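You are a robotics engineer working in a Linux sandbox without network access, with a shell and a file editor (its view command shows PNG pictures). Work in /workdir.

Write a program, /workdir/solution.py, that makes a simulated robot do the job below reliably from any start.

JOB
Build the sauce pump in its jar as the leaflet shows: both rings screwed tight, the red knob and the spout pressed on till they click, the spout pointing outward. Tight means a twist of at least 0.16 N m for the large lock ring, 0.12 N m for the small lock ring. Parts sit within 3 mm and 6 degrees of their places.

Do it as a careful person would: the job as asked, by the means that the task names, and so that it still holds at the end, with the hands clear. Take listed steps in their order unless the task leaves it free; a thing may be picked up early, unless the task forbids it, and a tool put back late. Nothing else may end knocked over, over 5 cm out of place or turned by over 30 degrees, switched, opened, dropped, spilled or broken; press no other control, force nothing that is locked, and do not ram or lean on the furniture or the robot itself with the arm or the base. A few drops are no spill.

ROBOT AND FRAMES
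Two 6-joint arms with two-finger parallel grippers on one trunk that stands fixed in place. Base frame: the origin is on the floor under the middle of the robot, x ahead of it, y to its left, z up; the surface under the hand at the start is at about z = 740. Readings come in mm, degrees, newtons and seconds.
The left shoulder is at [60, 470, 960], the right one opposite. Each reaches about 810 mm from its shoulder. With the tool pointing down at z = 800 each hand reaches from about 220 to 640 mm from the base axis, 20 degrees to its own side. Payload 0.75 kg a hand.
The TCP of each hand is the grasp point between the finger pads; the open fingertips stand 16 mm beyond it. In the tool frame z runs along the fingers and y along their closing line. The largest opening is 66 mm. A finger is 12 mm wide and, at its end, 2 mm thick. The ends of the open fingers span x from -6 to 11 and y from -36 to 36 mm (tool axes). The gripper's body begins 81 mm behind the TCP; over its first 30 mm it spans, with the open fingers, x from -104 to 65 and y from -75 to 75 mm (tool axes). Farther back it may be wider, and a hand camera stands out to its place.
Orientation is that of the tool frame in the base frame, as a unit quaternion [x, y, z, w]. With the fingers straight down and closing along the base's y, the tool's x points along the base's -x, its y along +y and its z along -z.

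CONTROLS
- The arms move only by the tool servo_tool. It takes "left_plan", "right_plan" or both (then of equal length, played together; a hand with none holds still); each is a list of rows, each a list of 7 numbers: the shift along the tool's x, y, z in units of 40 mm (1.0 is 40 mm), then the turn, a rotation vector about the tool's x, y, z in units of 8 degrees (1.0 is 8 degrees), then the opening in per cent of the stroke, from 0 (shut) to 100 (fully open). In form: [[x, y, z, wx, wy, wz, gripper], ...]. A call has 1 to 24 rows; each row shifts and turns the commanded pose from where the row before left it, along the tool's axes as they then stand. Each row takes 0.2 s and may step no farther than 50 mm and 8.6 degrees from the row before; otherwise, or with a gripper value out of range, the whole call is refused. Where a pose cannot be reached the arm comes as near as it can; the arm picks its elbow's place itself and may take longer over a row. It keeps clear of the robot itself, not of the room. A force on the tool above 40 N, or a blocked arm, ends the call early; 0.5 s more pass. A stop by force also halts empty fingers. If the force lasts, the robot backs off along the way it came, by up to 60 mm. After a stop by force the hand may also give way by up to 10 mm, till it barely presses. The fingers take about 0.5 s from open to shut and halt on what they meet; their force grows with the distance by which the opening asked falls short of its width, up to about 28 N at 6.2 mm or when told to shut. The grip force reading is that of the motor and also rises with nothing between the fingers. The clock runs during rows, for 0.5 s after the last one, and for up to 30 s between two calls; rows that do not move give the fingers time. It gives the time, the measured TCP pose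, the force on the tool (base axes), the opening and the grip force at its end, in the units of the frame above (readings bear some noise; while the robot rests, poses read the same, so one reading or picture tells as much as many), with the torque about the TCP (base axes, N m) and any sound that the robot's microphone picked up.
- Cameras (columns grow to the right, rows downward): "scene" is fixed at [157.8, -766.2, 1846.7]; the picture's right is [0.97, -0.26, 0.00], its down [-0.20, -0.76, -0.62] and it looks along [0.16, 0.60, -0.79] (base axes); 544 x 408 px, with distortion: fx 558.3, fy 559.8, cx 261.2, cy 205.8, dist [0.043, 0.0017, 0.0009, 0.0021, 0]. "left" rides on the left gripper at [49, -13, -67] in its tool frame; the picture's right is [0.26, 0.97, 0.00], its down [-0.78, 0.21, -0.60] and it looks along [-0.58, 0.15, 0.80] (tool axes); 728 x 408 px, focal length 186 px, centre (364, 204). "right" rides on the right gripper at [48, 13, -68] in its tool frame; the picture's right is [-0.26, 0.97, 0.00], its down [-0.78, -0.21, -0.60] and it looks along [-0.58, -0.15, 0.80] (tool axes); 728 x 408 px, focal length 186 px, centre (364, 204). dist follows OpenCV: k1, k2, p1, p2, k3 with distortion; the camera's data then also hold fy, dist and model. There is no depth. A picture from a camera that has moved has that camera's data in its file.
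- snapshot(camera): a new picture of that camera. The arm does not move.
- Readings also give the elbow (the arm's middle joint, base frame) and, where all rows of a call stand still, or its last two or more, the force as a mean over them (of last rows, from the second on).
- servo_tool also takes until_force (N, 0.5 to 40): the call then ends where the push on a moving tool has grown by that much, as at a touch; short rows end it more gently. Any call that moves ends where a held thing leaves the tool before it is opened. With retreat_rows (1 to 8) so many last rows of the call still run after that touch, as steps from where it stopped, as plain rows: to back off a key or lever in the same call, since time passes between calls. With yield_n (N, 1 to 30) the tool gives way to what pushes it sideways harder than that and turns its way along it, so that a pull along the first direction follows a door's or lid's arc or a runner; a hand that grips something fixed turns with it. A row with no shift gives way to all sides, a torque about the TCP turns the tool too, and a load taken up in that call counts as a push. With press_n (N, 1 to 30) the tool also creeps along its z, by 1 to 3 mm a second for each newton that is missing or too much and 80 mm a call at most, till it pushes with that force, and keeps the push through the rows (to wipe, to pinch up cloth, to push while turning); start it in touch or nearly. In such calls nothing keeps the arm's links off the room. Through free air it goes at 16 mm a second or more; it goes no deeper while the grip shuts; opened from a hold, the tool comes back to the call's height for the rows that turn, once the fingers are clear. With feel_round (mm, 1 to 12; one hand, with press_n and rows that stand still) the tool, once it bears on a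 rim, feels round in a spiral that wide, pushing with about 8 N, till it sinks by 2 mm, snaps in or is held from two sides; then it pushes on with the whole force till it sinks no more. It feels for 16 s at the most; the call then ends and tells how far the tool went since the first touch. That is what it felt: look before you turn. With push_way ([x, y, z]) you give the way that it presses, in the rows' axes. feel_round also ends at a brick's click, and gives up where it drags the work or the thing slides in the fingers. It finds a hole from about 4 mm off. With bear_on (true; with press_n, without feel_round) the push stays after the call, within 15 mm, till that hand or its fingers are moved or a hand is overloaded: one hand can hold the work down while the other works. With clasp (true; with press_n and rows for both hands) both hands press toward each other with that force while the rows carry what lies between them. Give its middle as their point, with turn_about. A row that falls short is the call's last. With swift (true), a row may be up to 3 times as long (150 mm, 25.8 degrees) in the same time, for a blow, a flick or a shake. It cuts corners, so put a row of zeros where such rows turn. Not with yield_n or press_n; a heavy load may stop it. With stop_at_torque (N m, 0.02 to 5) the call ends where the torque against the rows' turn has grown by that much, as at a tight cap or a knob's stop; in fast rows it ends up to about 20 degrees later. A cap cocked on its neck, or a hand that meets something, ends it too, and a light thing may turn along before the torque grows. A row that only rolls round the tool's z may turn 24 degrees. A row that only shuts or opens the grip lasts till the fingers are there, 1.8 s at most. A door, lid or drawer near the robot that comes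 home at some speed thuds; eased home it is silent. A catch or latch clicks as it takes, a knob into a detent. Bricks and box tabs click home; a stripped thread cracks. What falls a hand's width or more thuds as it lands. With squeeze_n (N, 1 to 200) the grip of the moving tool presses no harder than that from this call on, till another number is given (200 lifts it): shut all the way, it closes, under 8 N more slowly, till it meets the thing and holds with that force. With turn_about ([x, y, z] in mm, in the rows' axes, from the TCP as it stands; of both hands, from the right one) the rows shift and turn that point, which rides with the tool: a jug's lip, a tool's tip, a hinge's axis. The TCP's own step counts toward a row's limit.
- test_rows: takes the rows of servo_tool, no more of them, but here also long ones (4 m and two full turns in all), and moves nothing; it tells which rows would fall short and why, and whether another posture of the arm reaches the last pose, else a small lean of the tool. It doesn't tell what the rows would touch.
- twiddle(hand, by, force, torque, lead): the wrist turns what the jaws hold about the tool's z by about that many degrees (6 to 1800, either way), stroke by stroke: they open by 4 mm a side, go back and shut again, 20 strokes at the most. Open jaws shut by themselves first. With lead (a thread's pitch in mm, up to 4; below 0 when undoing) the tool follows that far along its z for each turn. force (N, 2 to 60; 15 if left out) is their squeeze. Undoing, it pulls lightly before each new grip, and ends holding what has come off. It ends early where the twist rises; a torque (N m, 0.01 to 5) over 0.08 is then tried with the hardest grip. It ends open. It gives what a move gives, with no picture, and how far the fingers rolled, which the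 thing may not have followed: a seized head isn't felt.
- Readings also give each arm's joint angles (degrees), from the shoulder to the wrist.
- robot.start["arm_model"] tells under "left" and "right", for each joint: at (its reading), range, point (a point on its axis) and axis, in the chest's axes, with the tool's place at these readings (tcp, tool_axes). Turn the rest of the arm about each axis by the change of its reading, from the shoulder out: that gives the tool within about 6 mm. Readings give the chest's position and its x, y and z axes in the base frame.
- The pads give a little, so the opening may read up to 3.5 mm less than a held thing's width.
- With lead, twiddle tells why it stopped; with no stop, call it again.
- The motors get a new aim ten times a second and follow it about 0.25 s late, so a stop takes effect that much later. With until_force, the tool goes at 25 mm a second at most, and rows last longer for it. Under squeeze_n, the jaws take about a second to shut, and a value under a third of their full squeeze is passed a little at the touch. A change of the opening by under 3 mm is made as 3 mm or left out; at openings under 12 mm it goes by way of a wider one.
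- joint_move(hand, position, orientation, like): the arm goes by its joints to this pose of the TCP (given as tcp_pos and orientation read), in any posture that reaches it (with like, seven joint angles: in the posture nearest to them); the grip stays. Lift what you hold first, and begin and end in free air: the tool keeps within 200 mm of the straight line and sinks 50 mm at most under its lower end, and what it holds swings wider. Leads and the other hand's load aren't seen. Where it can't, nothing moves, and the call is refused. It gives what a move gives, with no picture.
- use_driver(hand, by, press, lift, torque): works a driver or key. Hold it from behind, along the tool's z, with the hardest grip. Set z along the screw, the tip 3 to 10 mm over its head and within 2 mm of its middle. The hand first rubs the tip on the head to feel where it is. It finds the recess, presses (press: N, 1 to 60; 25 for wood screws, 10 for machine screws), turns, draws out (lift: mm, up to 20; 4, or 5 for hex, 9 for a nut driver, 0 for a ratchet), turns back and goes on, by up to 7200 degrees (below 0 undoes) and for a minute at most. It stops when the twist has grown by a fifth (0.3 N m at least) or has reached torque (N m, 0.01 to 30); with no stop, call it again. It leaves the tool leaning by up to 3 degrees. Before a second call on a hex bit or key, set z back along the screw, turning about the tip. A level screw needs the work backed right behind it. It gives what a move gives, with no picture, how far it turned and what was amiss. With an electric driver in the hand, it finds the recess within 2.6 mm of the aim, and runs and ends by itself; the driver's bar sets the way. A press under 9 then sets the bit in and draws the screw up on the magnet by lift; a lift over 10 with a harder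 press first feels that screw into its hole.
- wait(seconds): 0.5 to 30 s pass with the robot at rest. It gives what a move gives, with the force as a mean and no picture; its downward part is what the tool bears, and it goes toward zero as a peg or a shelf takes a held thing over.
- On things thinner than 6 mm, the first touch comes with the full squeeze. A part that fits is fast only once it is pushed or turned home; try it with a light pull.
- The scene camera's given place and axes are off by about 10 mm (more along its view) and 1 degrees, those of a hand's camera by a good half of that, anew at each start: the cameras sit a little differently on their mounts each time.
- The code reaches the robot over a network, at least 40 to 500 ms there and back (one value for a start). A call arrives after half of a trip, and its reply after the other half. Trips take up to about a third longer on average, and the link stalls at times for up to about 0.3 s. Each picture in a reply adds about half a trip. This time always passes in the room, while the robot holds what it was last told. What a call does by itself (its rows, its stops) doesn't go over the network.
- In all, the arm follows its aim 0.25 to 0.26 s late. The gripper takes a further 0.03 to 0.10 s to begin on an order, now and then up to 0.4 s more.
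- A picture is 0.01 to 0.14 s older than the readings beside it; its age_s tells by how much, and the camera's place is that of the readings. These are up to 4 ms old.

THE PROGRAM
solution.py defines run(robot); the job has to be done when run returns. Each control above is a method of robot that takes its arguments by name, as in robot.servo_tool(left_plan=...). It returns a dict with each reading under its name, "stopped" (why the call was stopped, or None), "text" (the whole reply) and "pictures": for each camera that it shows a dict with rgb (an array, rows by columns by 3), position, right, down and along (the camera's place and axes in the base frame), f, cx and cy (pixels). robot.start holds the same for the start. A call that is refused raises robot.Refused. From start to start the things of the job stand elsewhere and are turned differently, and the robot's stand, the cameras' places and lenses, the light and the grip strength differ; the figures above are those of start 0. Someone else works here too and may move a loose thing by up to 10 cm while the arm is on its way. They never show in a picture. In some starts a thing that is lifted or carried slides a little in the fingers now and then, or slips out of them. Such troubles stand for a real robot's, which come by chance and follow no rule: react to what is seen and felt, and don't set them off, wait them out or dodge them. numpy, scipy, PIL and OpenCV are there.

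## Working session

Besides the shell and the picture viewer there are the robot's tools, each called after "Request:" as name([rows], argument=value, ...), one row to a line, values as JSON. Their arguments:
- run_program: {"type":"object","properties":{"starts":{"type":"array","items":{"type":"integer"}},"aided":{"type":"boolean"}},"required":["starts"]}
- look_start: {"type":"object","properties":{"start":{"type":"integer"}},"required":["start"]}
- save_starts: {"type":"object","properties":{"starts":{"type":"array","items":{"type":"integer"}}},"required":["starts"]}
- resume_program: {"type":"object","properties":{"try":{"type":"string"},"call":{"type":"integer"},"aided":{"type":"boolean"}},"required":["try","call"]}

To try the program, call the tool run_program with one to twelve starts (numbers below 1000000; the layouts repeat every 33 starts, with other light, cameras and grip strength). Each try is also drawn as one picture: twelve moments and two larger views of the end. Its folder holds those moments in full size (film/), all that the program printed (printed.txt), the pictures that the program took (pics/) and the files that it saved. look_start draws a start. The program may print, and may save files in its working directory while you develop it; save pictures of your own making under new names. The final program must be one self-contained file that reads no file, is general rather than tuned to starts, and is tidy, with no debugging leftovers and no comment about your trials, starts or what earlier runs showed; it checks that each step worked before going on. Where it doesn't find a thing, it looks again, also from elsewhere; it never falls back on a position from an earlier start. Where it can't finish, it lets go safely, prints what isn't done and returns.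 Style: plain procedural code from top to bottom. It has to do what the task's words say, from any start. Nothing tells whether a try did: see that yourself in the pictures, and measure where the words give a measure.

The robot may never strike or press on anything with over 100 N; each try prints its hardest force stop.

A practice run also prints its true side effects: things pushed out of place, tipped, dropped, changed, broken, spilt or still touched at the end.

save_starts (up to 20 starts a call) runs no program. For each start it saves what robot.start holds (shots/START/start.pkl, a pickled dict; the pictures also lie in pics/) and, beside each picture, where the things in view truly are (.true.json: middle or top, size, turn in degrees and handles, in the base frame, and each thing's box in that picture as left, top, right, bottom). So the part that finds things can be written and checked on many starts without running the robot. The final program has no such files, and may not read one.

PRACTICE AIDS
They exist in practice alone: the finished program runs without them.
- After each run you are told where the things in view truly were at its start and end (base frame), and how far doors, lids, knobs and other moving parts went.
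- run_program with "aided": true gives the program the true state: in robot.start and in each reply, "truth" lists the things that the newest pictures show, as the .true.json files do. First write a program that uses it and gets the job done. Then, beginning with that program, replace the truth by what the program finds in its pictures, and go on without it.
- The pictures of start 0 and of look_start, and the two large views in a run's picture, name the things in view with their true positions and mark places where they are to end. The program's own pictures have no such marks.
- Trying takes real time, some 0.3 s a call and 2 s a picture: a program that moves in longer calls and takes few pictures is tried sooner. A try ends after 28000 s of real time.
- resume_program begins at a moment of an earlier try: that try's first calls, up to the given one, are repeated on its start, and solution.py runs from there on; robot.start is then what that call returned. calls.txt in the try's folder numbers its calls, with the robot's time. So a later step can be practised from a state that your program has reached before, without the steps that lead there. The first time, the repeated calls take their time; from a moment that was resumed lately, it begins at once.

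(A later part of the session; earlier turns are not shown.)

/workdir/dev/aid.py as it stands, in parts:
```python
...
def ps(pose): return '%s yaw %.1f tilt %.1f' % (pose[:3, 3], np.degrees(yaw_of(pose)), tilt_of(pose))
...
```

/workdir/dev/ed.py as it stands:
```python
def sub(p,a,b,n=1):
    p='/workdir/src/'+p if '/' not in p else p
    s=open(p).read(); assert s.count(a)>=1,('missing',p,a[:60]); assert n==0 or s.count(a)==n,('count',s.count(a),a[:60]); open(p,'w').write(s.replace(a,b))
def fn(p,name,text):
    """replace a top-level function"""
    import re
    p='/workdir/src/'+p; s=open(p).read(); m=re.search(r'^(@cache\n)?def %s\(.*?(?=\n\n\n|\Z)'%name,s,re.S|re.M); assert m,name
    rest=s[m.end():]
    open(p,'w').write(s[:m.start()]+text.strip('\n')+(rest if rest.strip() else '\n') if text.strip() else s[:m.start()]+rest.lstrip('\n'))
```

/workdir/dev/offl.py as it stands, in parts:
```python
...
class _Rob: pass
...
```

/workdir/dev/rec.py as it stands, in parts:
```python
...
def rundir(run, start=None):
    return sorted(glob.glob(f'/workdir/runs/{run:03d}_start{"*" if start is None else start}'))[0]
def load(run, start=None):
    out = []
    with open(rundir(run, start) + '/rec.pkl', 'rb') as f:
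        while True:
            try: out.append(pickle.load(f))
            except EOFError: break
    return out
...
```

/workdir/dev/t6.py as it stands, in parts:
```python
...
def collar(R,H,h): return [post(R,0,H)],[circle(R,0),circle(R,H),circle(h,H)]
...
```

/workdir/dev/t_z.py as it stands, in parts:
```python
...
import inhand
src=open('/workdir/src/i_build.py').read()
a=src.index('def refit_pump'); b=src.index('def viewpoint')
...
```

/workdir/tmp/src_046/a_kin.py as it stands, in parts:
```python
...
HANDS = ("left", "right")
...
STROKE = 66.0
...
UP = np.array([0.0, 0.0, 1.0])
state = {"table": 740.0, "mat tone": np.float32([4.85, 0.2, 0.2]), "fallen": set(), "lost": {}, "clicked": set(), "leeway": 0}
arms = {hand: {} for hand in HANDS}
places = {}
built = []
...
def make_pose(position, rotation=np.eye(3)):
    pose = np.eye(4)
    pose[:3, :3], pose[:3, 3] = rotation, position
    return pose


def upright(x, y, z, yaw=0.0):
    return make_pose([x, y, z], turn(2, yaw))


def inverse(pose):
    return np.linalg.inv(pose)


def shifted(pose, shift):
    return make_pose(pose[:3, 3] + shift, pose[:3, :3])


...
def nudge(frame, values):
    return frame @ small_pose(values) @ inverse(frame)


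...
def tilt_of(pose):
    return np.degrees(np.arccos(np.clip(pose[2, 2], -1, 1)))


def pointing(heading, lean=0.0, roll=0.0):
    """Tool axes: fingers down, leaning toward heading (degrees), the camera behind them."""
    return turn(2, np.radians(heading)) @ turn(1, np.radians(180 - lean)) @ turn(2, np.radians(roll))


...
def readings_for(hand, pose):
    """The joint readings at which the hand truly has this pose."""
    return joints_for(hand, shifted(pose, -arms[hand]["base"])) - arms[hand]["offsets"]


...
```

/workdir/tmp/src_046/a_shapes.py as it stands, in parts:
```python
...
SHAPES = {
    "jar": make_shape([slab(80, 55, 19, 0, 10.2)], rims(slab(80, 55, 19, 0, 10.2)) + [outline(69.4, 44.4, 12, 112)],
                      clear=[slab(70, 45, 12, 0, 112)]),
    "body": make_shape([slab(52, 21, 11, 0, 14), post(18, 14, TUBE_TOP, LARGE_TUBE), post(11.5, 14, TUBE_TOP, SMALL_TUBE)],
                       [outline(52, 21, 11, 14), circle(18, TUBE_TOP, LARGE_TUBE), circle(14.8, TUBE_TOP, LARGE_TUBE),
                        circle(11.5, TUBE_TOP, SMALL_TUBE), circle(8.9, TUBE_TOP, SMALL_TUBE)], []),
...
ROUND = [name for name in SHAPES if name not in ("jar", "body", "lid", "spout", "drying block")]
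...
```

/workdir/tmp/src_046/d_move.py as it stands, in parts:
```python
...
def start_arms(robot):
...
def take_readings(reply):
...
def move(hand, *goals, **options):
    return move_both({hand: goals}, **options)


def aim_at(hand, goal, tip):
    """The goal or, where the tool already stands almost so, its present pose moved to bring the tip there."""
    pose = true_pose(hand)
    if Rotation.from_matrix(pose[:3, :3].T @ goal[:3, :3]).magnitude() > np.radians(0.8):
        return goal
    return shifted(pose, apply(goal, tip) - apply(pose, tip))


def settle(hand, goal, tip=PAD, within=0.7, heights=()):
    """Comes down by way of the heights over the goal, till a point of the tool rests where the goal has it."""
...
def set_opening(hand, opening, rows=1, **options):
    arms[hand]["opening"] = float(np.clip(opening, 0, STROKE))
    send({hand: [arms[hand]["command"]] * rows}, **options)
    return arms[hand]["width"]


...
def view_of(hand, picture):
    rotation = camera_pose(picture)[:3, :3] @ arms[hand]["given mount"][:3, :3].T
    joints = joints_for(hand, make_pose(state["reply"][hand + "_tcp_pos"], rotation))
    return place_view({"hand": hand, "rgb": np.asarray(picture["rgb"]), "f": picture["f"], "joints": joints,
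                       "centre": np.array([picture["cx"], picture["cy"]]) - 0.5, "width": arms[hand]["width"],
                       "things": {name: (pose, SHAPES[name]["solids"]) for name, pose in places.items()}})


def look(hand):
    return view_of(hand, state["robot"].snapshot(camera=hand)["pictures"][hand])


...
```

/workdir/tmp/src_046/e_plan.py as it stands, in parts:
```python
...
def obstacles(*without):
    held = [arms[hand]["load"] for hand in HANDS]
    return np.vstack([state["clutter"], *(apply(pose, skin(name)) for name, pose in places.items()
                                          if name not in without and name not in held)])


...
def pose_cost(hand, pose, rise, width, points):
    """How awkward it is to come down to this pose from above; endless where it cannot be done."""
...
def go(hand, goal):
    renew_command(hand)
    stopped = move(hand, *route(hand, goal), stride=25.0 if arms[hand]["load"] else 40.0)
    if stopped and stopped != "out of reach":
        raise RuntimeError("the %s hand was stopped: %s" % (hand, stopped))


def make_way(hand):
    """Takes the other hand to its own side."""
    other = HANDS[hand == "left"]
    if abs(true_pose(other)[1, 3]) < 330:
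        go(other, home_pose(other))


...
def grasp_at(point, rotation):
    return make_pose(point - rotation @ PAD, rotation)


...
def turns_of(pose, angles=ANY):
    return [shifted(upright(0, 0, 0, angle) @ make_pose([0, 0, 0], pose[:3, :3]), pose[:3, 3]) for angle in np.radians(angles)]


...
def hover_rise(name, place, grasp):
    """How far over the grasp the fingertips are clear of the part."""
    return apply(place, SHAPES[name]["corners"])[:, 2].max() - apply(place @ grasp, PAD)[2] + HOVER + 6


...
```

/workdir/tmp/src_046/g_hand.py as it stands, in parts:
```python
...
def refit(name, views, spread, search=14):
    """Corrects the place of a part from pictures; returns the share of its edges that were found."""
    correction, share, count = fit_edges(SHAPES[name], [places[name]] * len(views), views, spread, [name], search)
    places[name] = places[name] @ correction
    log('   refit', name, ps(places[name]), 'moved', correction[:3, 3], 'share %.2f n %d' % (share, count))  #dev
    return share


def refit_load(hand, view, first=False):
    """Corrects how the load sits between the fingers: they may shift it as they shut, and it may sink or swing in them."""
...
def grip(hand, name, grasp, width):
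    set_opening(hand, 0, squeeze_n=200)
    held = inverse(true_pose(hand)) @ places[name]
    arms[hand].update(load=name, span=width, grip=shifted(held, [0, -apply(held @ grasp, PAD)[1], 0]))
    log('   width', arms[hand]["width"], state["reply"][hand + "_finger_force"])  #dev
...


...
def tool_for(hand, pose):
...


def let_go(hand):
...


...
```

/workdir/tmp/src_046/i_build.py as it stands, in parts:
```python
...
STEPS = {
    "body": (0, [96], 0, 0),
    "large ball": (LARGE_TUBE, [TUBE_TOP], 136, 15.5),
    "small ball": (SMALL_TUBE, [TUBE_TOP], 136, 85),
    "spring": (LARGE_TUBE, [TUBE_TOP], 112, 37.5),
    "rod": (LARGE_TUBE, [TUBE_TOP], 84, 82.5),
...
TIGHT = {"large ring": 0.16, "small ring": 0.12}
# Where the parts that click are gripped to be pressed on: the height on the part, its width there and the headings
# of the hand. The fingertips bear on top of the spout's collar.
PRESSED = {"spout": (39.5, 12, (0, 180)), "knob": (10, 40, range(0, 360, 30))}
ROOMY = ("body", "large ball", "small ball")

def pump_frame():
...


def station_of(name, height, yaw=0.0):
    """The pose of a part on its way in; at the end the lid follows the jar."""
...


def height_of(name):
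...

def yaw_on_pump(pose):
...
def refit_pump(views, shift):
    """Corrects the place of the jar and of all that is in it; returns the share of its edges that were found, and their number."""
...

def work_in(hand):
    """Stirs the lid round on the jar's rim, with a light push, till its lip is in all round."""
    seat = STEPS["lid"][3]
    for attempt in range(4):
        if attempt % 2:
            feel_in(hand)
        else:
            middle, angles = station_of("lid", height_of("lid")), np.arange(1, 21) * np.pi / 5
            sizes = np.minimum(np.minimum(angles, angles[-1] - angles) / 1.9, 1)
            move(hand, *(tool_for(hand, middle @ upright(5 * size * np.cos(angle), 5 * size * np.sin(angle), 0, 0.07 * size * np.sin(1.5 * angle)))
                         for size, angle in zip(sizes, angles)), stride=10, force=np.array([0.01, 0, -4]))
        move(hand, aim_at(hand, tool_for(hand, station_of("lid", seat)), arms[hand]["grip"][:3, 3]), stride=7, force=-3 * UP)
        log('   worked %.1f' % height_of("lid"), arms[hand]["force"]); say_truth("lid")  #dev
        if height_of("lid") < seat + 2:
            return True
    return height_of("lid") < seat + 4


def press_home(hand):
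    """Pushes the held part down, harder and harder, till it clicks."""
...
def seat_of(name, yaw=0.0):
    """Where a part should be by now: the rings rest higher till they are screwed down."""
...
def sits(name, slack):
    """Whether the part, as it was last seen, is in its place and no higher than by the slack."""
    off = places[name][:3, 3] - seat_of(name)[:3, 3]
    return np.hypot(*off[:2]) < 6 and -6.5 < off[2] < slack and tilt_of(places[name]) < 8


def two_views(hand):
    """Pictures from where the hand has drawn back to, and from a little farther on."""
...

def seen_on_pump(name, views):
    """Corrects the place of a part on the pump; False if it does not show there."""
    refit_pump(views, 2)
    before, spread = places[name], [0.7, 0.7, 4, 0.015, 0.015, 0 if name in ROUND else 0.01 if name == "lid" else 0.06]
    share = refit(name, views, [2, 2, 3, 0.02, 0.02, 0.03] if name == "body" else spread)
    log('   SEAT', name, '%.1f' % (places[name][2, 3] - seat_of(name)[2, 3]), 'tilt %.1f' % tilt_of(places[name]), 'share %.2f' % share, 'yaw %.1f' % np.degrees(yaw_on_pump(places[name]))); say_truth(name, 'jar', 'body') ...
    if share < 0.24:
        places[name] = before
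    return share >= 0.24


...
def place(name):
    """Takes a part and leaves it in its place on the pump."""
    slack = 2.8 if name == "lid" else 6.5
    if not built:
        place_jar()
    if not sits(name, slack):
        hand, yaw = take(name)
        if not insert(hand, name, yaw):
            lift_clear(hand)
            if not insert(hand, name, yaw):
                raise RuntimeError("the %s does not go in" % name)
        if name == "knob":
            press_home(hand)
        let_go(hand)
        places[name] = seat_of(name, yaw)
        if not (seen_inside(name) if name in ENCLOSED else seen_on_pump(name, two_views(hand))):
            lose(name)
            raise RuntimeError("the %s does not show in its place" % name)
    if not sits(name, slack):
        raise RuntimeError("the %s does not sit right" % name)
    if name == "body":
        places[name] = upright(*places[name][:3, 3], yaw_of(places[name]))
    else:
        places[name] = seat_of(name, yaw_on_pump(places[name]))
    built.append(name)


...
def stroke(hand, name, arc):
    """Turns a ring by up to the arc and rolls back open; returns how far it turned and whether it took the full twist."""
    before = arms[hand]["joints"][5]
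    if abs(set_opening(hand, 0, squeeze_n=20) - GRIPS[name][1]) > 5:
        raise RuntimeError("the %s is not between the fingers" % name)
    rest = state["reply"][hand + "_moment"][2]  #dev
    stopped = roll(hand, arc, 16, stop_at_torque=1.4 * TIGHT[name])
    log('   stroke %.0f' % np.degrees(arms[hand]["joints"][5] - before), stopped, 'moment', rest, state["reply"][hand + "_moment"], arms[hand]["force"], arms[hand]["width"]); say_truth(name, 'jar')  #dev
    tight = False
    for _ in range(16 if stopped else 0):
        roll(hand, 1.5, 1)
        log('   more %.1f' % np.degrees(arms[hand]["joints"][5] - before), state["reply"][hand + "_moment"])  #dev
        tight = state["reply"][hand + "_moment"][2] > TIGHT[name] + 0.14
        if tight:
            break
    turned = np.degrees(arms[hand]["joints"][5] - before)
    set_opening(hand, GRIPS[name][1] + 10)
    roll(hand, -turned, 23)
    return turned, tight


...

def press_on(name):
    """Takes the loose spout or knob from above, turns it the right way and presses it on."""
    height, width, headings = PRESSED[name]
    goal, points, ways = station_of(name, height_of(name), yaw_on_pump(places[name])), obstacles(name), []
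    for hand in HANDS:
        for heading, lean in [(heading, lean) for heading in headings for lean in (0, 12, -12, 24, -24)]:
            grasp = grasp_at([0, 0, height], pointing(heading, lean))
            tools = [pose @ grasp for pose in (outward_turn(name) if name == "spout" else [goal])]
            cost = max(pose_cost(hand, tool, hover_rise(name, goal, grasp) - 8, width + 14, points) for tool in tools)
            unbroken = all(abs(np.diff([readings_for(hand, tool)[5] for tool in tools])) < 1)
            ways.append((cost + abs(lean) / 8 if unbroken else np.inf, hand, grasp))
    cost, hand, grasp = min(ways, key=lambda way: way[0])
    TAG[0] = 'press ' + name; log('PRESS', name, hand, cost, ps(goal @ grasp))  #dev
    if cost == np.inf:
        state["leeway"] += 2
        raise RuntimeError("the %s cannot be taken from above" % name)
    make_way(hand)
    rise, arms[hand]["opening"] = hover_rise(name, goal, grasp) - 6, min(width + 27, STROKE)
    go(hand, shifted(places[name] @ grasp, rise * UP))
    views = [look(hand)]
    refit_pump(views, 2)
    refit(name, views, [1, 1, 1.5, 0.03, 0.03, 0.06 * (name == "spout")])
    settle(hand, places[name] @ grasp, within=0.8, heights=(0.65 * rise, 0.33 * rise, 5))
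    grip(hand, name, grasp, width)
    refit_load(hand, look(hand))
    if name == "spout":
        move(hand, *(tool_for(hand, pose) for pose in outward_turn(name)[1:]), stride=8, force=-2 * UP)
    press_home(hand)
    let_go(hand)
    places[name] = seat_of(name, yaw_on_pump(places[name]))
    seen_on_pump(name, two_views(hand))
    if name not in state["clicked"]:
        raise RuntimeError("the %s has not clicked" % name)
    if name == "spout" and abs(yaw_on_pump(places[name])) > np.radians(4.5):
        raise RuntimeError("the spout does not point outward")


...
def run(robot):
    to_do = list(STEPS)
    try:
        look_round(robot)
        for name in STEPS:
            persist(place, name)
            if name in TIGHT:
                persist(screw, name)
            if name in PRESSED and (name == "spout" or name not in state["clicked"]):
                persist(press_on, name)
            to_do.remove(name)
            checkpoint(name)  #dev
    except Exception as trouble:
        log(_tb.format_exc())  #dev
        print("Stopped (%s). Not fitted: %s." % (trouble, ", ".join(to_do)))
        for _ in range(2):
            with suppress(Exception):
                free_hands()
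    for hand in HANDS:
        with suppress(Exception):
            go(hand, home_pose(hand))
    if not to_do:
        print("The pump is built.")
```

```bash
cd /workdir/dev; grep -n -A8 "^def nudge\|^def small_pose\|^def turns_of\|^def upright" ../src/*.py | cut -d- -f3- | head -50; python3 - <<'E'
from ed import *
fn('i_build.py','work_in','''def work_in(hand):
    """Stirs the lid round on the jar's rim, with a light push, till its lip is in all round."""
    seat, angles = STEPS["lid"][3], np.arange(1, 21) * np.pi / 5
    sizes = np.minimum(np.minimum(angles, angles[-1] - angles) / 1.9, 1)
    for slack in (2, 4.5):
        middle = station_of("lid", height_of("lid"))
        move(hand, *(tool_for(hand, middle @ upright(5 * size * np.cos(angle), 5 * size * np.sin(angle), 0, 0.07 * size * np.sin(1.5 * angle)))
                     for size, angle in zip(sizes, angles)), stride=10, force=np.array([0.01, 0, -4]))
        move(hand, aim_at(hand, tool_for(hand, station_of("lid", seat)), arms[hand]["grip"][:3, 3]), stride=7, force=-3 * UP)
        log('   worked %.1f' % height_of("lid"), arms[hand]["force"]); say_truth("lid")  #dev
        if height_of("lid") < seat + slack:
            return True
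    return False
''')
fn('i_build.py','seen_on_pump','''def other_seats(name, pose):
    """How else a part may sit there: the spout turned in its tube, a loose ring cocked on it."""
    if name == "spout":
        return turns_of(pose, range(10, 360, 10))
    if name in TIGHT and name not in built:
        return [turned @ nudge(make_pose(SHAPES[name]["middle"]), [0, 0, 5, 0.19, 0, 0]) for turned in turns_of(pose, range(0, 360, 60))]
    return []


def seen_on_pump(name, views):
    """Corrects the place of a part on the pump; False if it does not show there."""
    on_pump = inverse(pump_frame()) @ places[name]
    refit_pump(views, 2)
    before = places[name] = pump_frame() @ on_pump
    spread = [0.7, 0.7, 4, 0.015, 0.015, 0 if name in ROUND else 0.01 if name == "lid" else 0.06]
    found = [(refit(name, views, [2, 2, 3, 0.02, 0.02, 0.03] if name == "body" else spread), places[name])]
    for places[name] in other_seats(name, before) if found[0][0] < 0.3 else []:
        found.append((0.85 * refit(name, views, spread), places[name]))
    share, pose = max(found, key=lambda item: item[0])
    places[name] = pose if share >= 0.24 else before
    log('   SEAT', name, '%.1f' % (pose[2, 3] - seat_of(name)[2, 3]), 'tilt %.1f' % tilt_of(pose), 'share %.2f' % share, 'yaw %.1f' % np.degrees(yaw_on_pump(pose))); say_truth(name, 'jar', 'body')  #dev
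    return share >= 0.24
''')
sub('i_build.py','-6.5 < off[2] < slack and tilt_of(places[name]) < 8','-6.5 < off[2] < slack and tilt_of(places[name]) < max(8, 1.7 * slack)')
sub('i_build.py','slack = 2.8 if name == "lid" else 6.5','slack = 2.8 if name == "lid" else 9 if name in TIGHT else 6.5')
sub('i_build.py','''    tight = False
    for _ in range(16 if stopped else 0):''','''    tight = False
    if stopped:
        set_opening(hand, 0, squeeze_n=200)
    for _ in range(16 if stopped else 0):''')
sub('i_build.py','0.03, 0.03, 0.06 * (name == "spout")])','0.03, 0.03, 0.01 * (name == "spout")])')
sub('i_build.py','np.radians(4.5)','np.radians(3.5)')
E
cat > t64.py <<'E'
from offl import *
def log(*a): print(*a)
def say_truth(*a): pass
G=seen_on_pump.__globals__; G['log']=log; G['say_truth']=say_truth
def at(run,s,ns):
    R=load(run,s); rob=_Rob() if False else None
    class Rob: pass
    rob=Rob(); rob.start=R[0]; places.clear(); built.clear(); start_arms(rob)
    import glob
    cks=sorted(glob.glob(rundir(run,s)+'/ck_*.pkl'),key=lambda p:int(p.split('_')[-1][:-4])); st=pickle.load(open(cks[0],'rb'))[0]; state.update(st)
    V=[]
    for n in ns:
        r=R[n]; q=next(x for x in R[n::-1] if 'clock' in x)
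        for h in HANDS: arms[h].update(r['arms'][h])
        places.clear(); places.update(r['places']); built[:]=r['built']; take_readings(q)
        h=next(iter(r['pictures'])); V.append(view_of(h,r['pictures'][h]))
    return V
if __name__=='__main__':
    for run,s,ns,name in ((44,116,(317,319),'large ring'),(47,124,(499,501),'large ring'),(47,127,(283,285),'lid'),(47,122,(357,359),'large ring')):
        V=at(run,s,ns); print(run,s,seen_on_pump(name,V), sits(name,9))
E
python3 t64.py 2>&1 | cut -c1-150
```

```text
../src/a_kin.py:52:def upright(x, y, z, yaw=0.0):
    return make_pose([x, y, z], turn(2, yaw))


def inverse(pose):
    return np.linalg.inv(pose)


def shifted(pose, shift):

../src/a_kin.py:64:def small_pose(values):
    return make_pose(values[:3], cv2.Rodrigues(np.array(values[3:6], float))[0])


../src/a_kin.py:68:def nudge(frame, values):
    return frame @ small_pose(values) @ inverse(frame)


def apply(pose, points):
    return np.asarray(points) @ pose[:3, :3].T + pose[:3, 3]


def unit(vectors):

../src/e_plan.py:163:def turns_of(pose, angles=ANY):
    return [shifted(upright(0, 0, 0, angle) @ make_pose([0, 0, 0], pose[:3, :3]), pose[:3, 3]) for angle in np.radians(angles)]


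def lean_of(tool):
    return 180 - tilt_of(tool)


def hover_rise(name, place, grasp):
   pump [303.47  93.75 758.4 ] yaw -152.3 tilt 0.0 moved [0.59 0.53 1.63] share 0.37 n 98
   pump [303.39  93.78 758.43] yaw -152.3 tilt 0.0 moved [ 0.06 -0.07  0.03] share 0.13 n 33
   refit large ring [330.18 108.65 880.63] yaw -47.3 tilt 1.2 moved [-0.53  0.8   4.21] share 0.24 n 210
   refit large ring [332.06 110.17 881.17] yaw -47.3 tilt 10.8 moved [-0.37  0.46 -0.61] share 0.17 n 201
   refit large ring [329.22 111.2  881.68] yaw 12.7 tilt 10.2 moved [ 0.04  0.89 -0.17] share 0.17 n 205
   refit large ring [326.52 109.48 883.23] yaw 72.7 tilt 10.0 moved [0.66 1.43 1.31] share 0.18 n 227
   refit large ring [328.11 107.   880.84] yaw 132.7 tilt 10.1 moved [ 0.72 -0.94 -0.67] share 0.35 n 223
   refit large ring [330.96 105.52 882.61] yaw -167.3 tilt 10.6 moved [-0.5  -0.1   0.97] share 0.23 n 227
   refit large ring [332.36 107.78 881.94] yaw -107.3 tilt 10.9 moved [-0.77 -0.31  0.32] share 0.20 n 216
   SEAT large ring 4.4 tilt 10.1 share 0.29 yaw -75.0
44 116 True True
   pump [318.8   11.31 759.93] yaw -90.5 tilt 0.0 moved [-1.43  0.35  2.8 ] share 0.53 n 78
   pump [318.84  11.35 760.1 ] yaw -90.5 tilt 0.0 moved [-0.05  0.03  0.17] share 0.30 n 30
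   refit large ring [318.99  41.31 882.89] yaw 89.5 tilt 0.3 moved [-0.05  0.09  4.79] share 0.24 n 202
   refit large ring [317.46  41.73 882.45] yaw 89.5 tilt 11.2 moved [ 0.36 -1.17 -0.69] share 0.13 n 204
   refit large ring [316.93  39.69 885.12] yaw 149.5 tilt 10.7 moved [1.01 0.22 1.76] share 0.20 n 223
   refit large ring [320.09  38.81 884.39] yaw -150.5 tilt 11.2 moved [0.38 0.26 1.01] share 0.41 n 224
   refit large ring [322.49  42.19 885.89] yaw -90.5 tilt 10.0 moved [-0.86  1.22  2.35] share 0.19 n 226
   refit large ring [320.41  43.84 883.71] yaw -30.5 tilt 10.6 moved [-0.12  0.24  0.32] share 0.23 n 197
   refit large ring [317.99  43.22 883.11] yaw 29.5 tilt 11.0 moved [-0.04 -0.52 -0.15] share 0.19 n 196
   SEAT large ring 6.3 tilt 11.2 share 0.35 yaw -60.0
47 124 True True
   pump [315.03   9.28 757.37] yaw 100.5 tilt 0.0 moved [ 4.51 -2.15  0.45] share 0.39 n 218
   pump [314.87   9.67 757.75] yaw 100.7 tilt 0.0 moved [0.41 0.09 0.37] share 0.41 n 219
   refit lid [313.3    9.4  849.34] yaw 101.2 tilt 0.5 moved [1.53 0.85 1.6 ] share 0.53 n 248
   SEAT lid 1.6 tilt 0.5 share 0.53 yaw 0.5
47 127 True True
   pump [341.06  70.91 754.5 ] yaw 1.8 tilt 0.0 moved [ 0.15  0.12 -2.07] share 0.39 n 300
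   pump [340.78  70.63 754.71] yaw 1.5 tilt 0.0 moved [-0.28 -0.27  0.21] share 0.33 n 103
   refit large ring [310.71  69.05 873.73] yaw 46.5 tilt 0.6 moved [-0.65 -0.51  1.02] share 0.37 n 174
   SEAT large ring 1.0 tilt 0.6 share 0.37 yaw 45.0
47 122 True True
```

```bash
cd /workdir/dev; python3 - <<'E'
from ed import *
sub('i_build.py','''    for places[name] in other_seats(name, before) if found[0][0] < 0.3 else []:
''','''    for pose in other_seats(name, before) if found[0][0] < 0.3 else []:
        places[name] = pose
''')
E
cat e22.py; cat > e23.py <<'E'
_ot = outward_turn
def outward_turn(name):
    if name in state["clicked"]: return _ot(name)
    yaw = yaw_on_pump(places[name])
    return [station_of(name, height_of(name), part) for part in np.linspace(yaw, 0.15, int(abs(yaw) / 0.25) + 2)]
E
cat e22.py >> e23.py; cd ..; dev/build.sh dev/e23.py
```

```text
for _n in list(STEPS):
    if _n not in ('body','spout'): del STEPS[_n]
```

Request:
run_program(starts=[124,122], aided=true)

```text
start 124: the program ran to its end; ended at 405 s after 278 calls; force stops 0; side effects: none; picture: runs/048_start124/film.png
truly, at the start (base frame, mm): pump jar middle [515.0, -40.0, 796.0], turned -92.0 degrees; pump body middle [336.0, 255.0, 806.0], turned -106.0 degrees; large valve ball middle [290.0, -37.0, 749.0], turned -46.0 degrees; small valve ball middle [347.0, -54.0, 747.0], turned -74.0 degrees; pump spring middle [614.0, -48.0, 762.0], turned 167.0 degrees; piston rod middle [538.0, 308.0, 798.0], turned 109.0 degrees; pump lid middle [485.0, 170.0, 751.0], turned -69.0 degrees; guide bush middle [323.0, 148.0, 751.0], turned -163.0 degrees; portion collar middle [627.0, -93.0, 745.0], turned 6.0 degrees; portion collar middle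 [340.0, 64.0, 745.0], turned 63.0 degrees; large lock ring middle [733.0, -222.0, 754.0], turned 107.0 degrees; small lock ring middle [326.0, -294.0, 747.0], turned -158.0 degrees; plunger knob middle [340.0, -171.0, 751.0], turned 87.0 degrees; pump spout middle [457.0, -212.0, 751.0], turned -140.0 degrees; drying block middle [555.0, -220.0, 750.0], turned -90.0 degrees; wooden grip middle [480.0, 410.0, 780.0], turned 90.0 degrees
truly, at the end (base frame, mm): pump jar middle [320.0, 5.0, 796.0], turned -92.0 degrees; pump body middle [320.0, 5.0, 822.0], turned -93.0 degrees; large valve ball middle [364.0, -238.0, 749.0], turned -76.0 degrees; small valve ball middle [289.0, -223.0, 747.0], turned -133.0 degrees; pump spring middle [614.0, -48.0, 762.0], turned 167.0 degrees; piston rod middle [538.0, 308.0, 798.0], turned 109.0 degrees; pump lid middle [485.0, 170.0, 751.0], turned -69.0 degrees; guide bush middle [323.0, 148.0, 751.0], turned -163.0 degrees; portion collar middle [627.0, -93.0, 745.0], turned 6.0 degrees; portion collar middle [424.0, -311.0, 745.0], turned -57.0 degrees; large lock ring middle [733.0, -222.0, 754.0], turned 107.0 degrees; small lock ring middle [326.0, -294.0, 747.0], turned -158.0 degrees; plunger knob middle [340.0, -171.0, 751.0], turned 87.0 degrees; wooden grip middle [480.0, 410.0, 780.0], turned 90.0 degrees; three-armed stem middle [562.0, 510.0, 812.0], turned -90.0 degrees; drying block middle [555.0, -220.0, 750.0], turned -90.0 degrees
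the spout does not point outward
the spout does not point outward
the spout does not point outward
the spout does not point outward
the spout does not point outward
the spout does not point outward
Stopped (too many mishaps). Not fitted: spout.

start 122: the program ran to its end; ended at 435 s after 273 calls; force stops 0; side effects: none; picture: runs/048_start122/film.png
truly, at the start (base frame, mm): pump jar middle [559.0, 74.0, 796.0], turned 2.0 degrees; pump body middle [524.0, 318.0, 806.0], turned 88.0 degrees; large valve ball middle [565.0, -44.0, 749.0], turned -81.0 degrees; small valve ball middle [325.0, 32.0, 747.0], turned -20.0 degrees; pump spring middle [384.0, 360.0, 762.0], turned -77.0 degrees; piston rod middle [485.0, 417.0, 798.0], turned 107.0 degrees; pump lid middle [419.0, 240.0, 751.0], turned -86.0 degrees; guide bush middle [606.0, 243.0, 751.0], turned -162.0 degrees; portion collar middle [314.0, 293.0, 745.0], turned -149.0 degrees; portion collar middle [412.0, -19.0, 745.0], turned 70.0 degrees; large lock ring middle [589.0, -145.0, 754.0], turned 102.0 degrees; small lock ring middle [348.0, -99.0, 747.0], turned 80.0 degrees; plunger knob middle [360.0, 96.0, 751.0], turned -53.0 degrees; pump spout middle [496.0, -225.0, 751.0], turned 43.0 degrees; drying block middle [491.0, -123.0, 750.0], turned -89.0 degrees; wooden grip middle [480.0, 510.0, 780.0], turned 90.0 degrees
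truly, at the end (base frame, mm): pump jar middle [339.0, 69.0, 796.0], turned 2.0 degrees; pump body middle [340.0, 69.0, 822.0], turned 1.0 degrees; large valve ball middle [565.0, -44.0, 749.0], turned -81.0 degrees; small valve ball middle [297.0, -164.0, 747.0], turned 10.0 degrees; pump spring middle [384.0, 360.0, 762.0], turned -77.0 degrees; piston rod middle [485.0, 417.0, 798.0], turned 107.0 degrees; pump lid middle [419.0, 240.0, 751.0], turned -86.0 degrees; guide bush middle [606.0, 243.0, 751.0], turned -162.0 degrees; portion collar middle [314.0, 293.0, 745.0], turned -149.0 degrees; portion collar middle [412.0, -19.0, 745.0], turned 70.0 degrees; large lock ring middle [589.0, -145.0, 754.0], turned 102.0 degrees; small lock ring middle [348.0, -99.0, 747.0], turned 80.0 degrees; plunger knob middle [376.0, -192.0, 751.0], turned -10.0 degrees; pump spout middle [406.0, 76.0, 905.0], turned 12.0 degrees; end knob middle [390.0, 530.0, 750.0], turned 90.0 degrees; wooden grip middle [480.0, 510.0, 780.0], turned 90.0 degrees
the spout does not point outward
the spout does not point outward
the spout does not point outward
the spout does not point outward
the spout does not point outward
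the spout does not point outward
Stopped (too many mishaps). Not fitted: spout.
```

```bash
cd /workdir; for s in 124 122; do grep -A3 -E "SEAT spout" runs/048_start$s/log.txt | grep -E "SEAT|truth (spout|body|jar)" | cut -c1-120 | awk '{printf "%s | ", $0; if (NR%4==0) print ""}' | sed -E 's/ +/ /g; s/\[[^]]*\]//g; s/[0-9.]+ #[0-9]+ truth//g' | cut -c1-220; done; grep -E "GATE|SEARCH|SEAT body" runs/048_start124/log.txt | cut -c1-120
```

```text
 292.7 #178 SEAT spout 2.9 tilt 0.2 share 0.63 yaw -28.8 |  spout  yaw -122.0 tilt 0 |  jar  yaw -92.0 tilt 0 |  body  yaw -92.0 tilt 0 | 
 316.4 #197 SEAT spout 2.1 tilt 0.3 share 0.53 yaw 3.9 |  spout  yaw -88.0 tilt 0 |  jar  yaw -92.0 tilt 0 |  body  yaw -92.0 tilt 0 | 
 332.1 #212 SEAT spout 0.9 tilt 0.2 share 0.53 yaw 3.7 |  spout  yaw -88.0 tilt 0 |  jar  yaw -92.0 tilt 0 |  body  yaw -92.0 tilt 0 | 
 347.8 #227 SEAT spout 1.0 tilt 0.3 share 0.55 yaw 4.1 |  spout  yaw -88.0 tilt 0 |  jar  yaw -92.0 tilt 0 |  body  yaw -92.0 tilt 0 | 
 363.2 #242 SEAT spout 0.7 tilt 0.3 share 0.57 yaw 4.0 |  spout  yaw -88.0 tilt 0 |  jar  yaw -92.0 tilt 0 |  body  yaw -92.0 tilt 0 | 
 379.9 #258 SEAT spout 1.1 tilt 0.3 share 0.56 yaw 3.8 |  spout  yaw -88.0 tilt 0 |  jar  yaw -92.0 tilt 0 |  body  yaw -92.0 tilt 0 | 
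 398.9 #276 SEAT spout 1.4 tilt 0.2 share 0.57 yaw 3.9 |  spout  yaw -89.0 tilt 0 |  jar  yaw -92.0 tilt 0 |  body  yaw -93.0 tilt 0 | 
 304.2 #172 SEAT spout 1.3 tilt 0.5 share 0.35 yaw 89.4 |  spout  yaw 92.0 tilt 0 |  jar  yaw 2.0 tilt 0 |  body  yaw 2.0 tilt 0 | 
 339.9 #194 SEAT spout -2.3 tilt 0.4 share 0.39 yaw 11.6 |  spout  yaw 12.0 tilt 0 |  jar  yaw 2.0 tilt 0 |  body  yaw 1.0 tilt 0 | 
 361.8 #210 SEAT spout -1.2 tilt 0.5 share 0.36 yaw 11.4 |  spout  yaw 12.0 tilt 0 |  jar  yaw 2.0 tilt 0 |  body  yaw 1.0 tilt 0 | 
 379.7 #226 SEAT spout -1.4 tilt 0.2 share 0.38 yaw 10.9 |  spout  yaw 12.0 tilt 0 |  jar  yaw 2.0 tilt 0 |  body  yaw 1.0 tilt 0 | 
 397.1 #241 SEAT spout -1.2 tilt 0.3 share 0.37 yaw 10.9 |  spout  yaw 12.0 tilt 0 |  jar  yaw 2.0 tilt 0 |  body  yaw 1.0 tilt 0 | 
 413.3 #256 SEAT spout -2.8 tilt 0.2 share 0.39 yaw 11.5 |  spout  yaw 12.0 tilt 0 |  jar  yaw 2.0 tilt 0 |  body  yaw 1.0 tilt 0 | 
 430.0 #271 SEAT spout -2.6 tilt 0.1 share 0.42 yaw 11.4 |  spout  yaw 12.0 tilt 0 |  jar  yaw 2.0 tilt 0 |  body  yaw 1.0 tilt 0 | 
 247.6 #145    GATE body 96 err [-0.14 -0.75  0.97] tilt 1 lean -0
 257.4 #153    SEAT body -1.4 tilt 0.5 share 0.60 yaw -179.9
 284.9 #171    GATE spout 132.0 err [-1.08  0.75 -2.02] tilt 0 lean -59
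```

```bash
cd /workdir/dev; grep -n "^PRESSED" ../tmp/src_045/i_build.py; python3 - <<'E'
from ed import *
fn('i_build.py','outward_turn','''def take_on_pump(name, hold, poses):
    """Grips a part on the pump from above, so that it can be brought into each of the poses; returns the hand."""
    height, width, headings = hold
    points, ways = obstacles(name), []
    for hand in HANDS:
        for heading, lean in [(heading, lean) for heading in headings for lean in (0, 12, -12, 24, -24)]:
            grasp = grasp_at([0, 0, height], pointing(heading, lean))
            cost = max(pose_cost(hand, pose @ grasp, hover_rise(name, poses[0], grasp) - 8, width + 14, points) for pose in poses)
            unbroken = all(abs(np.diff([readings_for(hand, pose @ grasp)[5] for pose in poses])) < 1)
            ways.append((cost + abs(lean) / 8 if unbroken else np.inf, hand, grasp))
    cost, hand, grasp = min(ways, key=lambda way: way[0])
    TAG[0] = 'press ' + name; log('PRESS', name, hand, cost, ps(poses[0] @ grasp))  #dev
    if cost == np.inf:
        state["leeway"] += 2
        raise RuntimeError("the %s cannot be taken from above" % name)
    make_way(hand)
    rise, arms[hand]["opening"] = hover_rise(name, poses[0], grasp) - 6, min(width + 27, STROKE)
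    go(hand, shifted(places[name] @ grasp, rise * UP))
    views = [look(hand)]
    refit_pump(views, 2)
    refit(name, views, [1, 1, 1.5, 0.03, 0.03, 0.01 * (name == "spout")])
    settle(hand, places[name] @ grasp, within=0.8, heights=(0.65 * rise, 0.33 * rise, 5))
    grip(hand, name, grasp, width)
    refit_load(hand, look(hand))
    return hand


def leave_on_pump(hand, name):
    let_go(hand)
    places[name] = seat_of(name, yaw_on_pump(places[name]))
    seen_on_pump(name, two_views(hand))


def outward_turn():
    """The poses through which the spout turns in its tube till it points outward."""
    yaw = yaw_on_pump(places["spout"])
    return [station_of("spout", height_of("spout"), part) for part in np.linspace(yaw, 0, int(abs(yaw) / 0.25) + 2)]


def turn_outward():
    """Turns the loose spout till it is seen to point outward; once it has clicked it turns no more."""
    for limit in (1.6, 2.2, 3, 4):
        if abs(yaw_on_pump(places["spout"])) < np.radians(limit):
            return
        hand = take_on_pump("spout", SPOUT_COLLAR, outward_turn())
        move(hand, *(tool_for(hand, pose) for pose in outward_turn()[1:]), stride=8, force=-2 * UP)
        leave_on_pump(hand, "spout")
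    raise RuntimeError("the spout does not point outward")
''')
fn('i_build.py','press_on','''def press_on(name):
    """Takes the loose spout or knob from above and presses it on."""
    if name in state["clicked"]:
        return
    if name == "spout":
        turn_outward()
    hand = take_on_pump(name, PRESSED[name], [station_of(name, height_of(name), yaw_on_pump(places[name]))])
    press_home(hand)
    leave_on_pump(hand, name)
    if name not in state["clicked"]:
        raise RuntimeError("the %s has not clicked" % name)
''')
sub('i_build.py','''            if name in PRESSED and (name == "spout" or name not in state["clicked"]):''','''            if name in PRESSED:''')
sub('i_build.py','''# Where the parts that click are gripped to be pressed on: the height on the part, its width there and the headings
# of the hand. The fingertips bear on top of the spout's collar.
PRESSED = {"spout": (39.5, 12, (0, 180)), "knob": (10, 40, range(0, 360, 30))}
''','''# Holds on the pump: the height on the part, its width there and the headings of the hand. The spout is turned
# by its collar, and pressed with the fingertips bearing on top of that.
SPOUT_COLLAR = (26, 22, (0, 180))
PRESSED = {"spout": (39.5, 12, (0, 180)), "knob": (10, 40, range(0, 360, 30))}
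''')
E
```

```text
23:PRESSED = {"spout": (27, (0, 180)), "knob": (10, range(0, 360, 30))}
```

```bash
cd /workdir/dev; python3 - <<'E'
from ed import *
sub('i_build.py','SPOUT_COLLAR = (26,','SPOUT_COLLAR = (27,')
fn('i_build.py','press_on','''def press_on(name):
    """Takes the loose spout or knob from above and presses it on."""
    if name not in state["clicked"]:
        if name == "spout":
            turn_outward()
        hand = take_on_pump(name, PRESSED[name], [station_of(name, height_of(name), yaw_on_pump(places[name]))])
        press_home(hand)
        leave_on_pump(hand, name)
    if name not in state["clicked"]:
        raise RuntimeError("the %s has not clicked" % name)
    if name == "spout" and abs(yaw_on_pump(places[name])) > np.radians(7):
        raise RuntimeError("the spout is fixed askew")
''')
E
cd ..; dev/build.sh dev/e18.py
```

```text
(no output)
```

Request:
run_program(starts=[128,129,130,131,124,141], aided=true)

```text
start 128: the program ran to its end; ended at 1126 s after 718 calls; force stops 0; side effects: none; picture: runs/049_start128/film.png
truly, at the start (base frame, mm): pump jar middle [574.0, -120.0, 796.0], turned -88.0 degrees; pump body middle [557.0, 70.0, 806.0], turned -45.0 degrees; large valve ball middle [374.0, -320.0, 749.0], turned 166.0 degrees; small valve ball middle [322.0, -102.0, 747.0], turned -19.0 degrees; pump spring middle [558.0, 219.0, 762.0], turned -133.0 degrees; piston rod middle [487.0, 236.0, 798.0], turned 91.0 degrees; pump lid middle [341.0, 158.0, 751.0], turned 93.0 degrees; guide bush middle [440.0, -166.0, 751.0], turned 164.0 degrees; portion collar middle [439.0, -90.0, 745.0], turned -77.0 degrees; portion collar middle [345.0, -183.0, 745.0], turned -147.0 degrees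; large lock ring middle [459.0, -283.0, 754.0], turned -15.0 degrees; small lock ring middle [383.0, -268.0, 747.0], turned -123.0 degrees; plunger knob middle [412.0, 31.0, 751.0], turned -5.0 degrees; pump spout middle [386.0, -439.0, 751.0], turned 27.0 degrees; drying block middle [555.0, -320.0, 750.0], turned -90.0 degrees; end knob middle [390.0, 330.0, 750.0], turned 90.0 degrees
truly, at the end (base frame, mm): pump jar middle [322.0, 27.0, 796.0], turned -88.0 degrees; pump body middle [322.0, 27.0, 822.0], turned -89.0 degrees; piston rod middle [321.0, 56.0, 896.0], turned 62.0 degrees; pump lid middle [322.0, 27.0, 857.0], turned -88.0 degrees; guide bush middle [321.0, 56.0, 892.0], turned -106.0 degrees; portion collar middle [321.0, 56.0, 920.0], turned 45.0 degrees; portion collar middle [321.0, 56.0, 909.0], turned -176.0 degrees; large lock ring middle [322.0, 57.0, 882.0], turned -29.0 degrees; plunger knob middle [321.0, 56.0, 953.0], turned -20.0 degrees; pump spout middle [323.0, -41.0, 905.0], turned -90.0 degrees; end knob middle [390.0, 330.0, 750.0], turned 90.0 degrees; heat guard middle [410.0, 420.0, 747.0], turned 90.0 degrees; wooden grip middle [480.0, 310.0, 780.0], turned 90.0 degrees; knurled nut middle [345.0, 550.0, 747.0], turned 90.0 degrees; three-armed stem middle [562.0, 410.0, 812.0], turned -90.0 degrees; drying block middle [555.0, -320.0, 750.0], turned -90.0 degrees
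the body does not show in its place
the body is not to be seen
The pump is built.

start 129: the program ran to its end; ended at 481 s after 226 calls; force stops 0; side effects: none; picture: runs/049_start129/film.png
truly, at the start (base frame, mm): pump jar middle [521.0, -40.0, 796.0], turned 8.0 degrees; pump body middle [384.0, -69.0, 806.0], turned -84.0 degrees; large valve ball middle [495.0, 55.0, 749.0], turned -108.0 degrees; small valve ball middle [283.0, -204.0, 747.0], turned -61.0 degrees; pump spring middle [381.0, 233.0, 762.0], turned -8.0 degrees; piston rod middle [468.0, 273.0, 798.0], turned 78.0 degrees; pump lid middle [387.0, 118.0, 751.0], turned -89.0 degrees; guide bush middle [283.0, 111.0, 751.0], turned -109.0 degrees; portion collar middle [310.0, 315.0, 745.0], turned -117.0 degrees; portion collar middle [279.0, 197.0, 745.0], turned -64.0 degrees; large lock ring middle [299.0, -137.0, 754.0], turned 71.0 degrees; small lock ring middle [516.0, -153.0, 747.0], turned -113.0 degrees; plunger knob middle [313.0, -278.0, 751.0], turned 51.0 degrees; pump spout middle [456.0, -294.0, 751.0], turned 96.0 degrees; wooden grip middle [430.0, 360.0, 780.0], turned 90.0 degrees; end knob middle [340.0, 380.0, 750.0], turned 90.0 degrees
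truly, at the end (base frame, mm): pump jar middle [302.0, -21.0, 796.0], turned 7.0 degrees; pump body middle [439.0, -238.0, 774.0], turned -120.0 degrees; large valve ball middle [495.0, 55.0, 749.0], turned -108.0 degrees; small valve ball middle [283.0, -204.0, 747.0], turned -61.0 degrees; pump spring middle [381.0, 233.0, 762.0], turned -8.0 degrees; piston rod middle [468.0, 273.0, 798.0], turned 78.0 degrees; pump lid middle [432.0, 138.0, 751.0], turned -75.0 degrees; guide bush middle [283.0, 111.0, 751.0], turned -109.0 degrees; portion collar middle [310.0, 315.0, 745.0], turned -117.0 degrees; portion collar middle [279.0, 197.0, 745.0], turned -64.0 degrees; large lock ring middle [299.0, -137.0, 754.0], turned 71.0 degrees; small lock ring middle [516.0, -153.0, 747.0], turned -113.0 degrees; plunger knob middle [313.0, -278.0, 751.0], turned 51.0 degrees; pump spout middle [456.0, -294.0, 751.0], turned 96.0 degrees; end knob middle [340.0, 380.0, 750.0], turned 90.0 degrees; wooden grip middle [430.0, 360.0, 780.0], turned 90.0 degrees
the right hand was stopped: stopped in row 9 (right hand): the held thing left the tool; the commanded pose is now the measured one
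the right hand was stopped: stopped in row 6 (right hand): the held thing left the tool; the commanded pose is now the measured one
the body is not in the fingers
the body is not in the fingers
the body is not in the fingers
the body is not in the fingers
Stopped (too many mishaps). Not fitted: body, large ball, small ball, spring, rod, lid, bush, large ring, small ring, first collar, second collar, spout, knob.

start 130: the program ran to its end; ended at 1006 s after 698 calls; force stops 0; side effects: none; picture: runs/049_start130/film.png
truly, at the start (base frame, mm): pump jar middle [626.0, -78.0, 796.0], turned -85.0 degrees; pump body middle [704.0, 224.0, 806.0], turned -149.0 degrees; large valve ball middle [486.0, -213.0, 749.0], turned 33.0 degrees; small valve ball middle [505.0, -306.0, 747.0], turned 64.0 degrees; pump spring middle [659.0, 120.0, 762.0], turned -95.0 degrees; piston rod middle [545.0, 233.0, 798.0], turned 60.0 degrees; pump lid middle [490.0, 122.0, 751.0], turned -167.0 degrees; guide bush middle [443.0, -134.0, 751.0], turned -109.0 degrees; portion collar middle [398.0, -66.0, 745.0], turned -94.0 degrees; portion collar middle [453.0, -74.0, 745.0], turned -113.0 degrees; large lock ring middle [377.0, -219.0, 754.0], turned -154.0 degrees; small lock ring middle [357.0, -125.0, 747.0], turned 117.0 degrees; plunger knob middle [508.0, -113.0, 751.0], turned 176.0 degrees; pump spout middle [536.0, -388.0, 751.0], turned 20.0 degrees; drying block middle [605.0, -270.0, 750.0], turned -90.0 degrees; end knob middle [440.0, 380.0, 750.0], turned 90.0 degrees
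truly, at the end (base frame, mm): pump jar middle [364.0, 22.0, 796.0], turned -84.0 degrees; pump body middle [364.0, 21.0, 822.0], turned -86.0 degrees; piston rod middle [361.0, 51.0, 896.0], turned 33.0 degrees; pump lid middle [364.0, 21.0, 857.0], turned -85.0 degrees; guide bush middle [361.0, 51.0, 892.0], turned 166.0 degrees; portion collar middle [361.0, 51.0, 909.0], turned -167.0 degrees; portion collar middle [361.0, 51.0, 920.0], turned 164.0 degrees; large lock ring middle [362.0, 51.0, 882.0], turned 136.0 degrees; small lock ring middle [367.0, -15.0, 876.0], turned 168.0 degrees; plunger knob middle [361.0, 51.0, 953.0], turned 137.0 degrees; pump spout middle [369.0, -46.0, 905.0], turned -85.0 degrees; end knob middle [440.0, 380.0, 750.0], turned 90.0 degrees; heat guard middle [460.0, 470.0, 747.0], turned 90.0 degrees; wooden grip middle [530.0, 360.0, 780.0], turned 90.0 degrees; knurled nut middle [395.0, 600.0, 747.0], turned 90.0 degrees; three-armed stem middle [612.0, 460.0, 812.0], turned -90.0 degrees
The pump is built.

start 131: the program ran to its end; ended at 983 s after 663 calls; force stops 0; side effects: none; picture: runs/049_start131/film.png
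truly, at the start (base frame, mm): pump jar middle [443.0, -57.0, 796.0], turned 83.0 degrees; pump body middle [587.0, 115.0, 806.0], turned 74.0 degrees; large valve ball middle [456.0, -276.0, 749.0], turned 136.0 degrees; small valve ball middle [484.0, -367.0, 747.0], turned -157.0 degrees; pump spring middle [481.0, 69.0, 762.0], turned -53.0 degrees; piston rod middle [549.0, 207.0, 798.0], turned 63.0 degrees; pump lid middle [333.0, 164.0, 751.0], turned -76.0 degrees; guide bush middle [555.0, -113.0, 751.0], turned -114.0 degrees; portion collar middle [564.0, 14.0, 745.0], turned -40.0 degrees; portion collar middle [660.0, -177.0, 745.0], turned 50.0 degrees; large lock ring middle [734.0, -325.0, 754.0], turned 157.0 degrees; small lock ring middle [406.0, -336.0, 747.0], turned -14.0 degrees; plunger knob middle [339.0, -405.0, 751.0], turned 96.0 degrees; pump spout middle [410.0, -205.0, 751.0], turned -159.0 degrees; drying block middle [555.0, -320.0, 750.0], turned -90.0 degrees; wooden grip middle [480.0, 310.0, 780.0], turned 90.0 degrees
truly, at the end (base frame, mm): pump jar middle [322.0, 16.0, 796.0], turned 82.0 degrees; pump body middle [322.0, 17.0, 822.0], turned 81.0 degrees; piston rod middle [318.0, -12.0, 896.0], turned 26.0 degrees; pump lid middle [322.0, 17.0, 857.0], turned 82.0 degrees; portion collar middle [318.0, -12.0, 920.0], turned -109.0 degrees; portion collar middle [318.0, -12.0, 909.0], turned 147.0 degrees; large lock ring middle [317.0, -13.0, 882.0], turned -120.0 degrees; small lock ring middle [328.0, 53.0, 876.0], turned 141.0 degrees; plunger knob middle [318.0, -12.0, 953.0], turned -124.0 degrees; pump spout middle [333.0, 83.0, 905.0], turned 81.0 degrees; wooden grip middle [480.0, 310.0, 780.0], turned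 90.0 degrees; three-armed stem middle [562.0, 410.0, 812.0], turned -90.0 degrees; drying block middle [555.0, -320.0, 750.0], turned -90.0 degrees; rosette board middle [500.0, 620.0, 754.0], turned -90.0 degrees
The pump is built.

start 124: the program ran to its end; ended at 957 s after 634 calls; force stops 0; side effects: none; picture: runs/049_start124/film.png
truly, at the start (base frame, mm): pump jar middle [515.0, -40.0, 796.0], turned -92.0 degrees; pump body middle [336.0, 255.0, 806.0], turned -106.0 degrees; large valve ball middle [290.0, -37.0, 749.0], turned -46.0 degrees; small valve ball middle [347.0, -54.0, 747.0], turned -74.0 degrees; pump spring middle [614.0, -48.0, 762.0], turned 167.0 degrees; piston rod middle [538.0, 308.0, 798.0], turned 109.0 degrees; pump lid middle [485.0, 170.0, 751.0], turned -69.0 degrees; guide bush middle [323.0, 148.0, 751.0], turned -163.0 degrees; portion collar middle [627.0, -93.0, 745.0], turned 6.0 degrees; portion collar middle [340.0, 64.0, 745.0], turned 63.0 degrees; large lock ring middle [733.0, -222.0, 754.0], turned 107.0 degrees; small lock ring middle [326.0, -294.0, 747.0], turned -158.0 degrees; plunger knob middle [340.0, -171.0, 751.0], turned 87.0 degrees; pump spout middle [457.0, -212.0, 751.0], turned -140.0 degrees; drying block middle [555.0, -220.0, 750.0], turned -90.0 degrees; wooden grip middle [480.0, 410.0, 780.0], turned 90.0 degrees
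truly, at the end (base frame, mm): pump jar middle [321.0, 6.0, 796.0], turned -92.0 degrees; pump body middle [321.0, 5.0, 822.0], turned -94.0 degrees; piston rod middle [322.0, 35.0, 896.0], turned 75.0 degrees; pump lid middle [321.0, 5.0, 857.0], turned -92.0 degrees; guide bush middle [322.0, 35.0, 892.0], turned -66.0 degrees; large lock ring middle [323.0, 35.0, 882.0], turned -126.0 degrees; end knob middle [390.0, 430.0, 750.0], turned 90.0 degrees; heat guard middle [410.0, 520.0, 747.0], turned 90.0 degrees; knurled nut middle [345.0, 650.0, 747.0], turned 90.0 degrees; drying block middle [555.0, -220.0, 750.0], turned -90.0 degrees
The pump is built.

start 141: the program ran to its end; ended at 1064 s after 675 calls; force stops 0; side effects: none; picture: runs/049_start141/film.png
truly, at the start (base frame, mm): pump jar middle [595.0, 57.0, 796.0], turned 93.0 degrees; pump body middle [617.0, 433.0, 806.0], turned -36.0 degrees; large valve ball middle [495.0, 100.0, 749.0], turned 29.0 degrees; small valve ball middle [472.0, 48.0, 747.0], turned -122.0 degrees; pump spring middle [311.0, 249.0, 762.0], turned 105.0 degrees; piston rod middle [541.0, 317.0, 798.0], turned 113.0 degrees; pump lid middle [401.0, 185.0, 751.0], turned -92.0 degrees; guide bush middle [307.0, -26.0, 751.0], turned -174.0 degrees; portion collar middle [447.0, -274.0, 745.0], turned 102.0 degrees; portion collar middle [570.0, 216.0, 745.0], turned 33.0 degrees; large lock ring middle [384.0, -100.0, 754.0], turned 25.0 degrees; small lock ring middle [380.0, 44.0, 747.0], turned 14.0 degrees; plunger knob middle [680.0, -251.0, 751.0], turned -148.0 degrees; pump spout middle [628.0, -151.0, 751.0], turned 74.0 degrees; drying block middle [555.0, -170.0, 750.0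], turned -90.0 degrees; wooden grip middle [480.0, 460.0, 780.0], turned 90.0 degrees
truly, at the end (base frame, mm): pump jar middle [321.0, 27.0, 796.0], turned 93.0 degrees; pump body middle [321.0, 26.0, 822.0], turned -88.0 degrees; piston rod middle [321.0, 56.0, 896.0], turned 85.0 degrees; pump lid middle [321.0, 26.0, 857.0], turned -87.0 degrees; portion collar middle [321.0, 56.0, 909.0], turned -166.0 degrees; portion collar middle [321.0, 56.0, 920.0], turned -9.0 degrees; large lock ring middle [320.0, 56.0, 882.0], turned -33.0 degrees; small lock ring middle [322.0, -10.0, 876.0], turned 78.0 degrees; plunger knob middle [321.0, 56.0, 953.0], turned -100.0 degrees; pump spout middle [324.0, -41.0, 905.0], turned -87.0 degrees; wooden grip middle [480.0, 460.0, 780.0], turned 90.0 degrees; drying block middle [555.0, -170.0, 750.0], turned -90.0 degrees
The pump is built.
```

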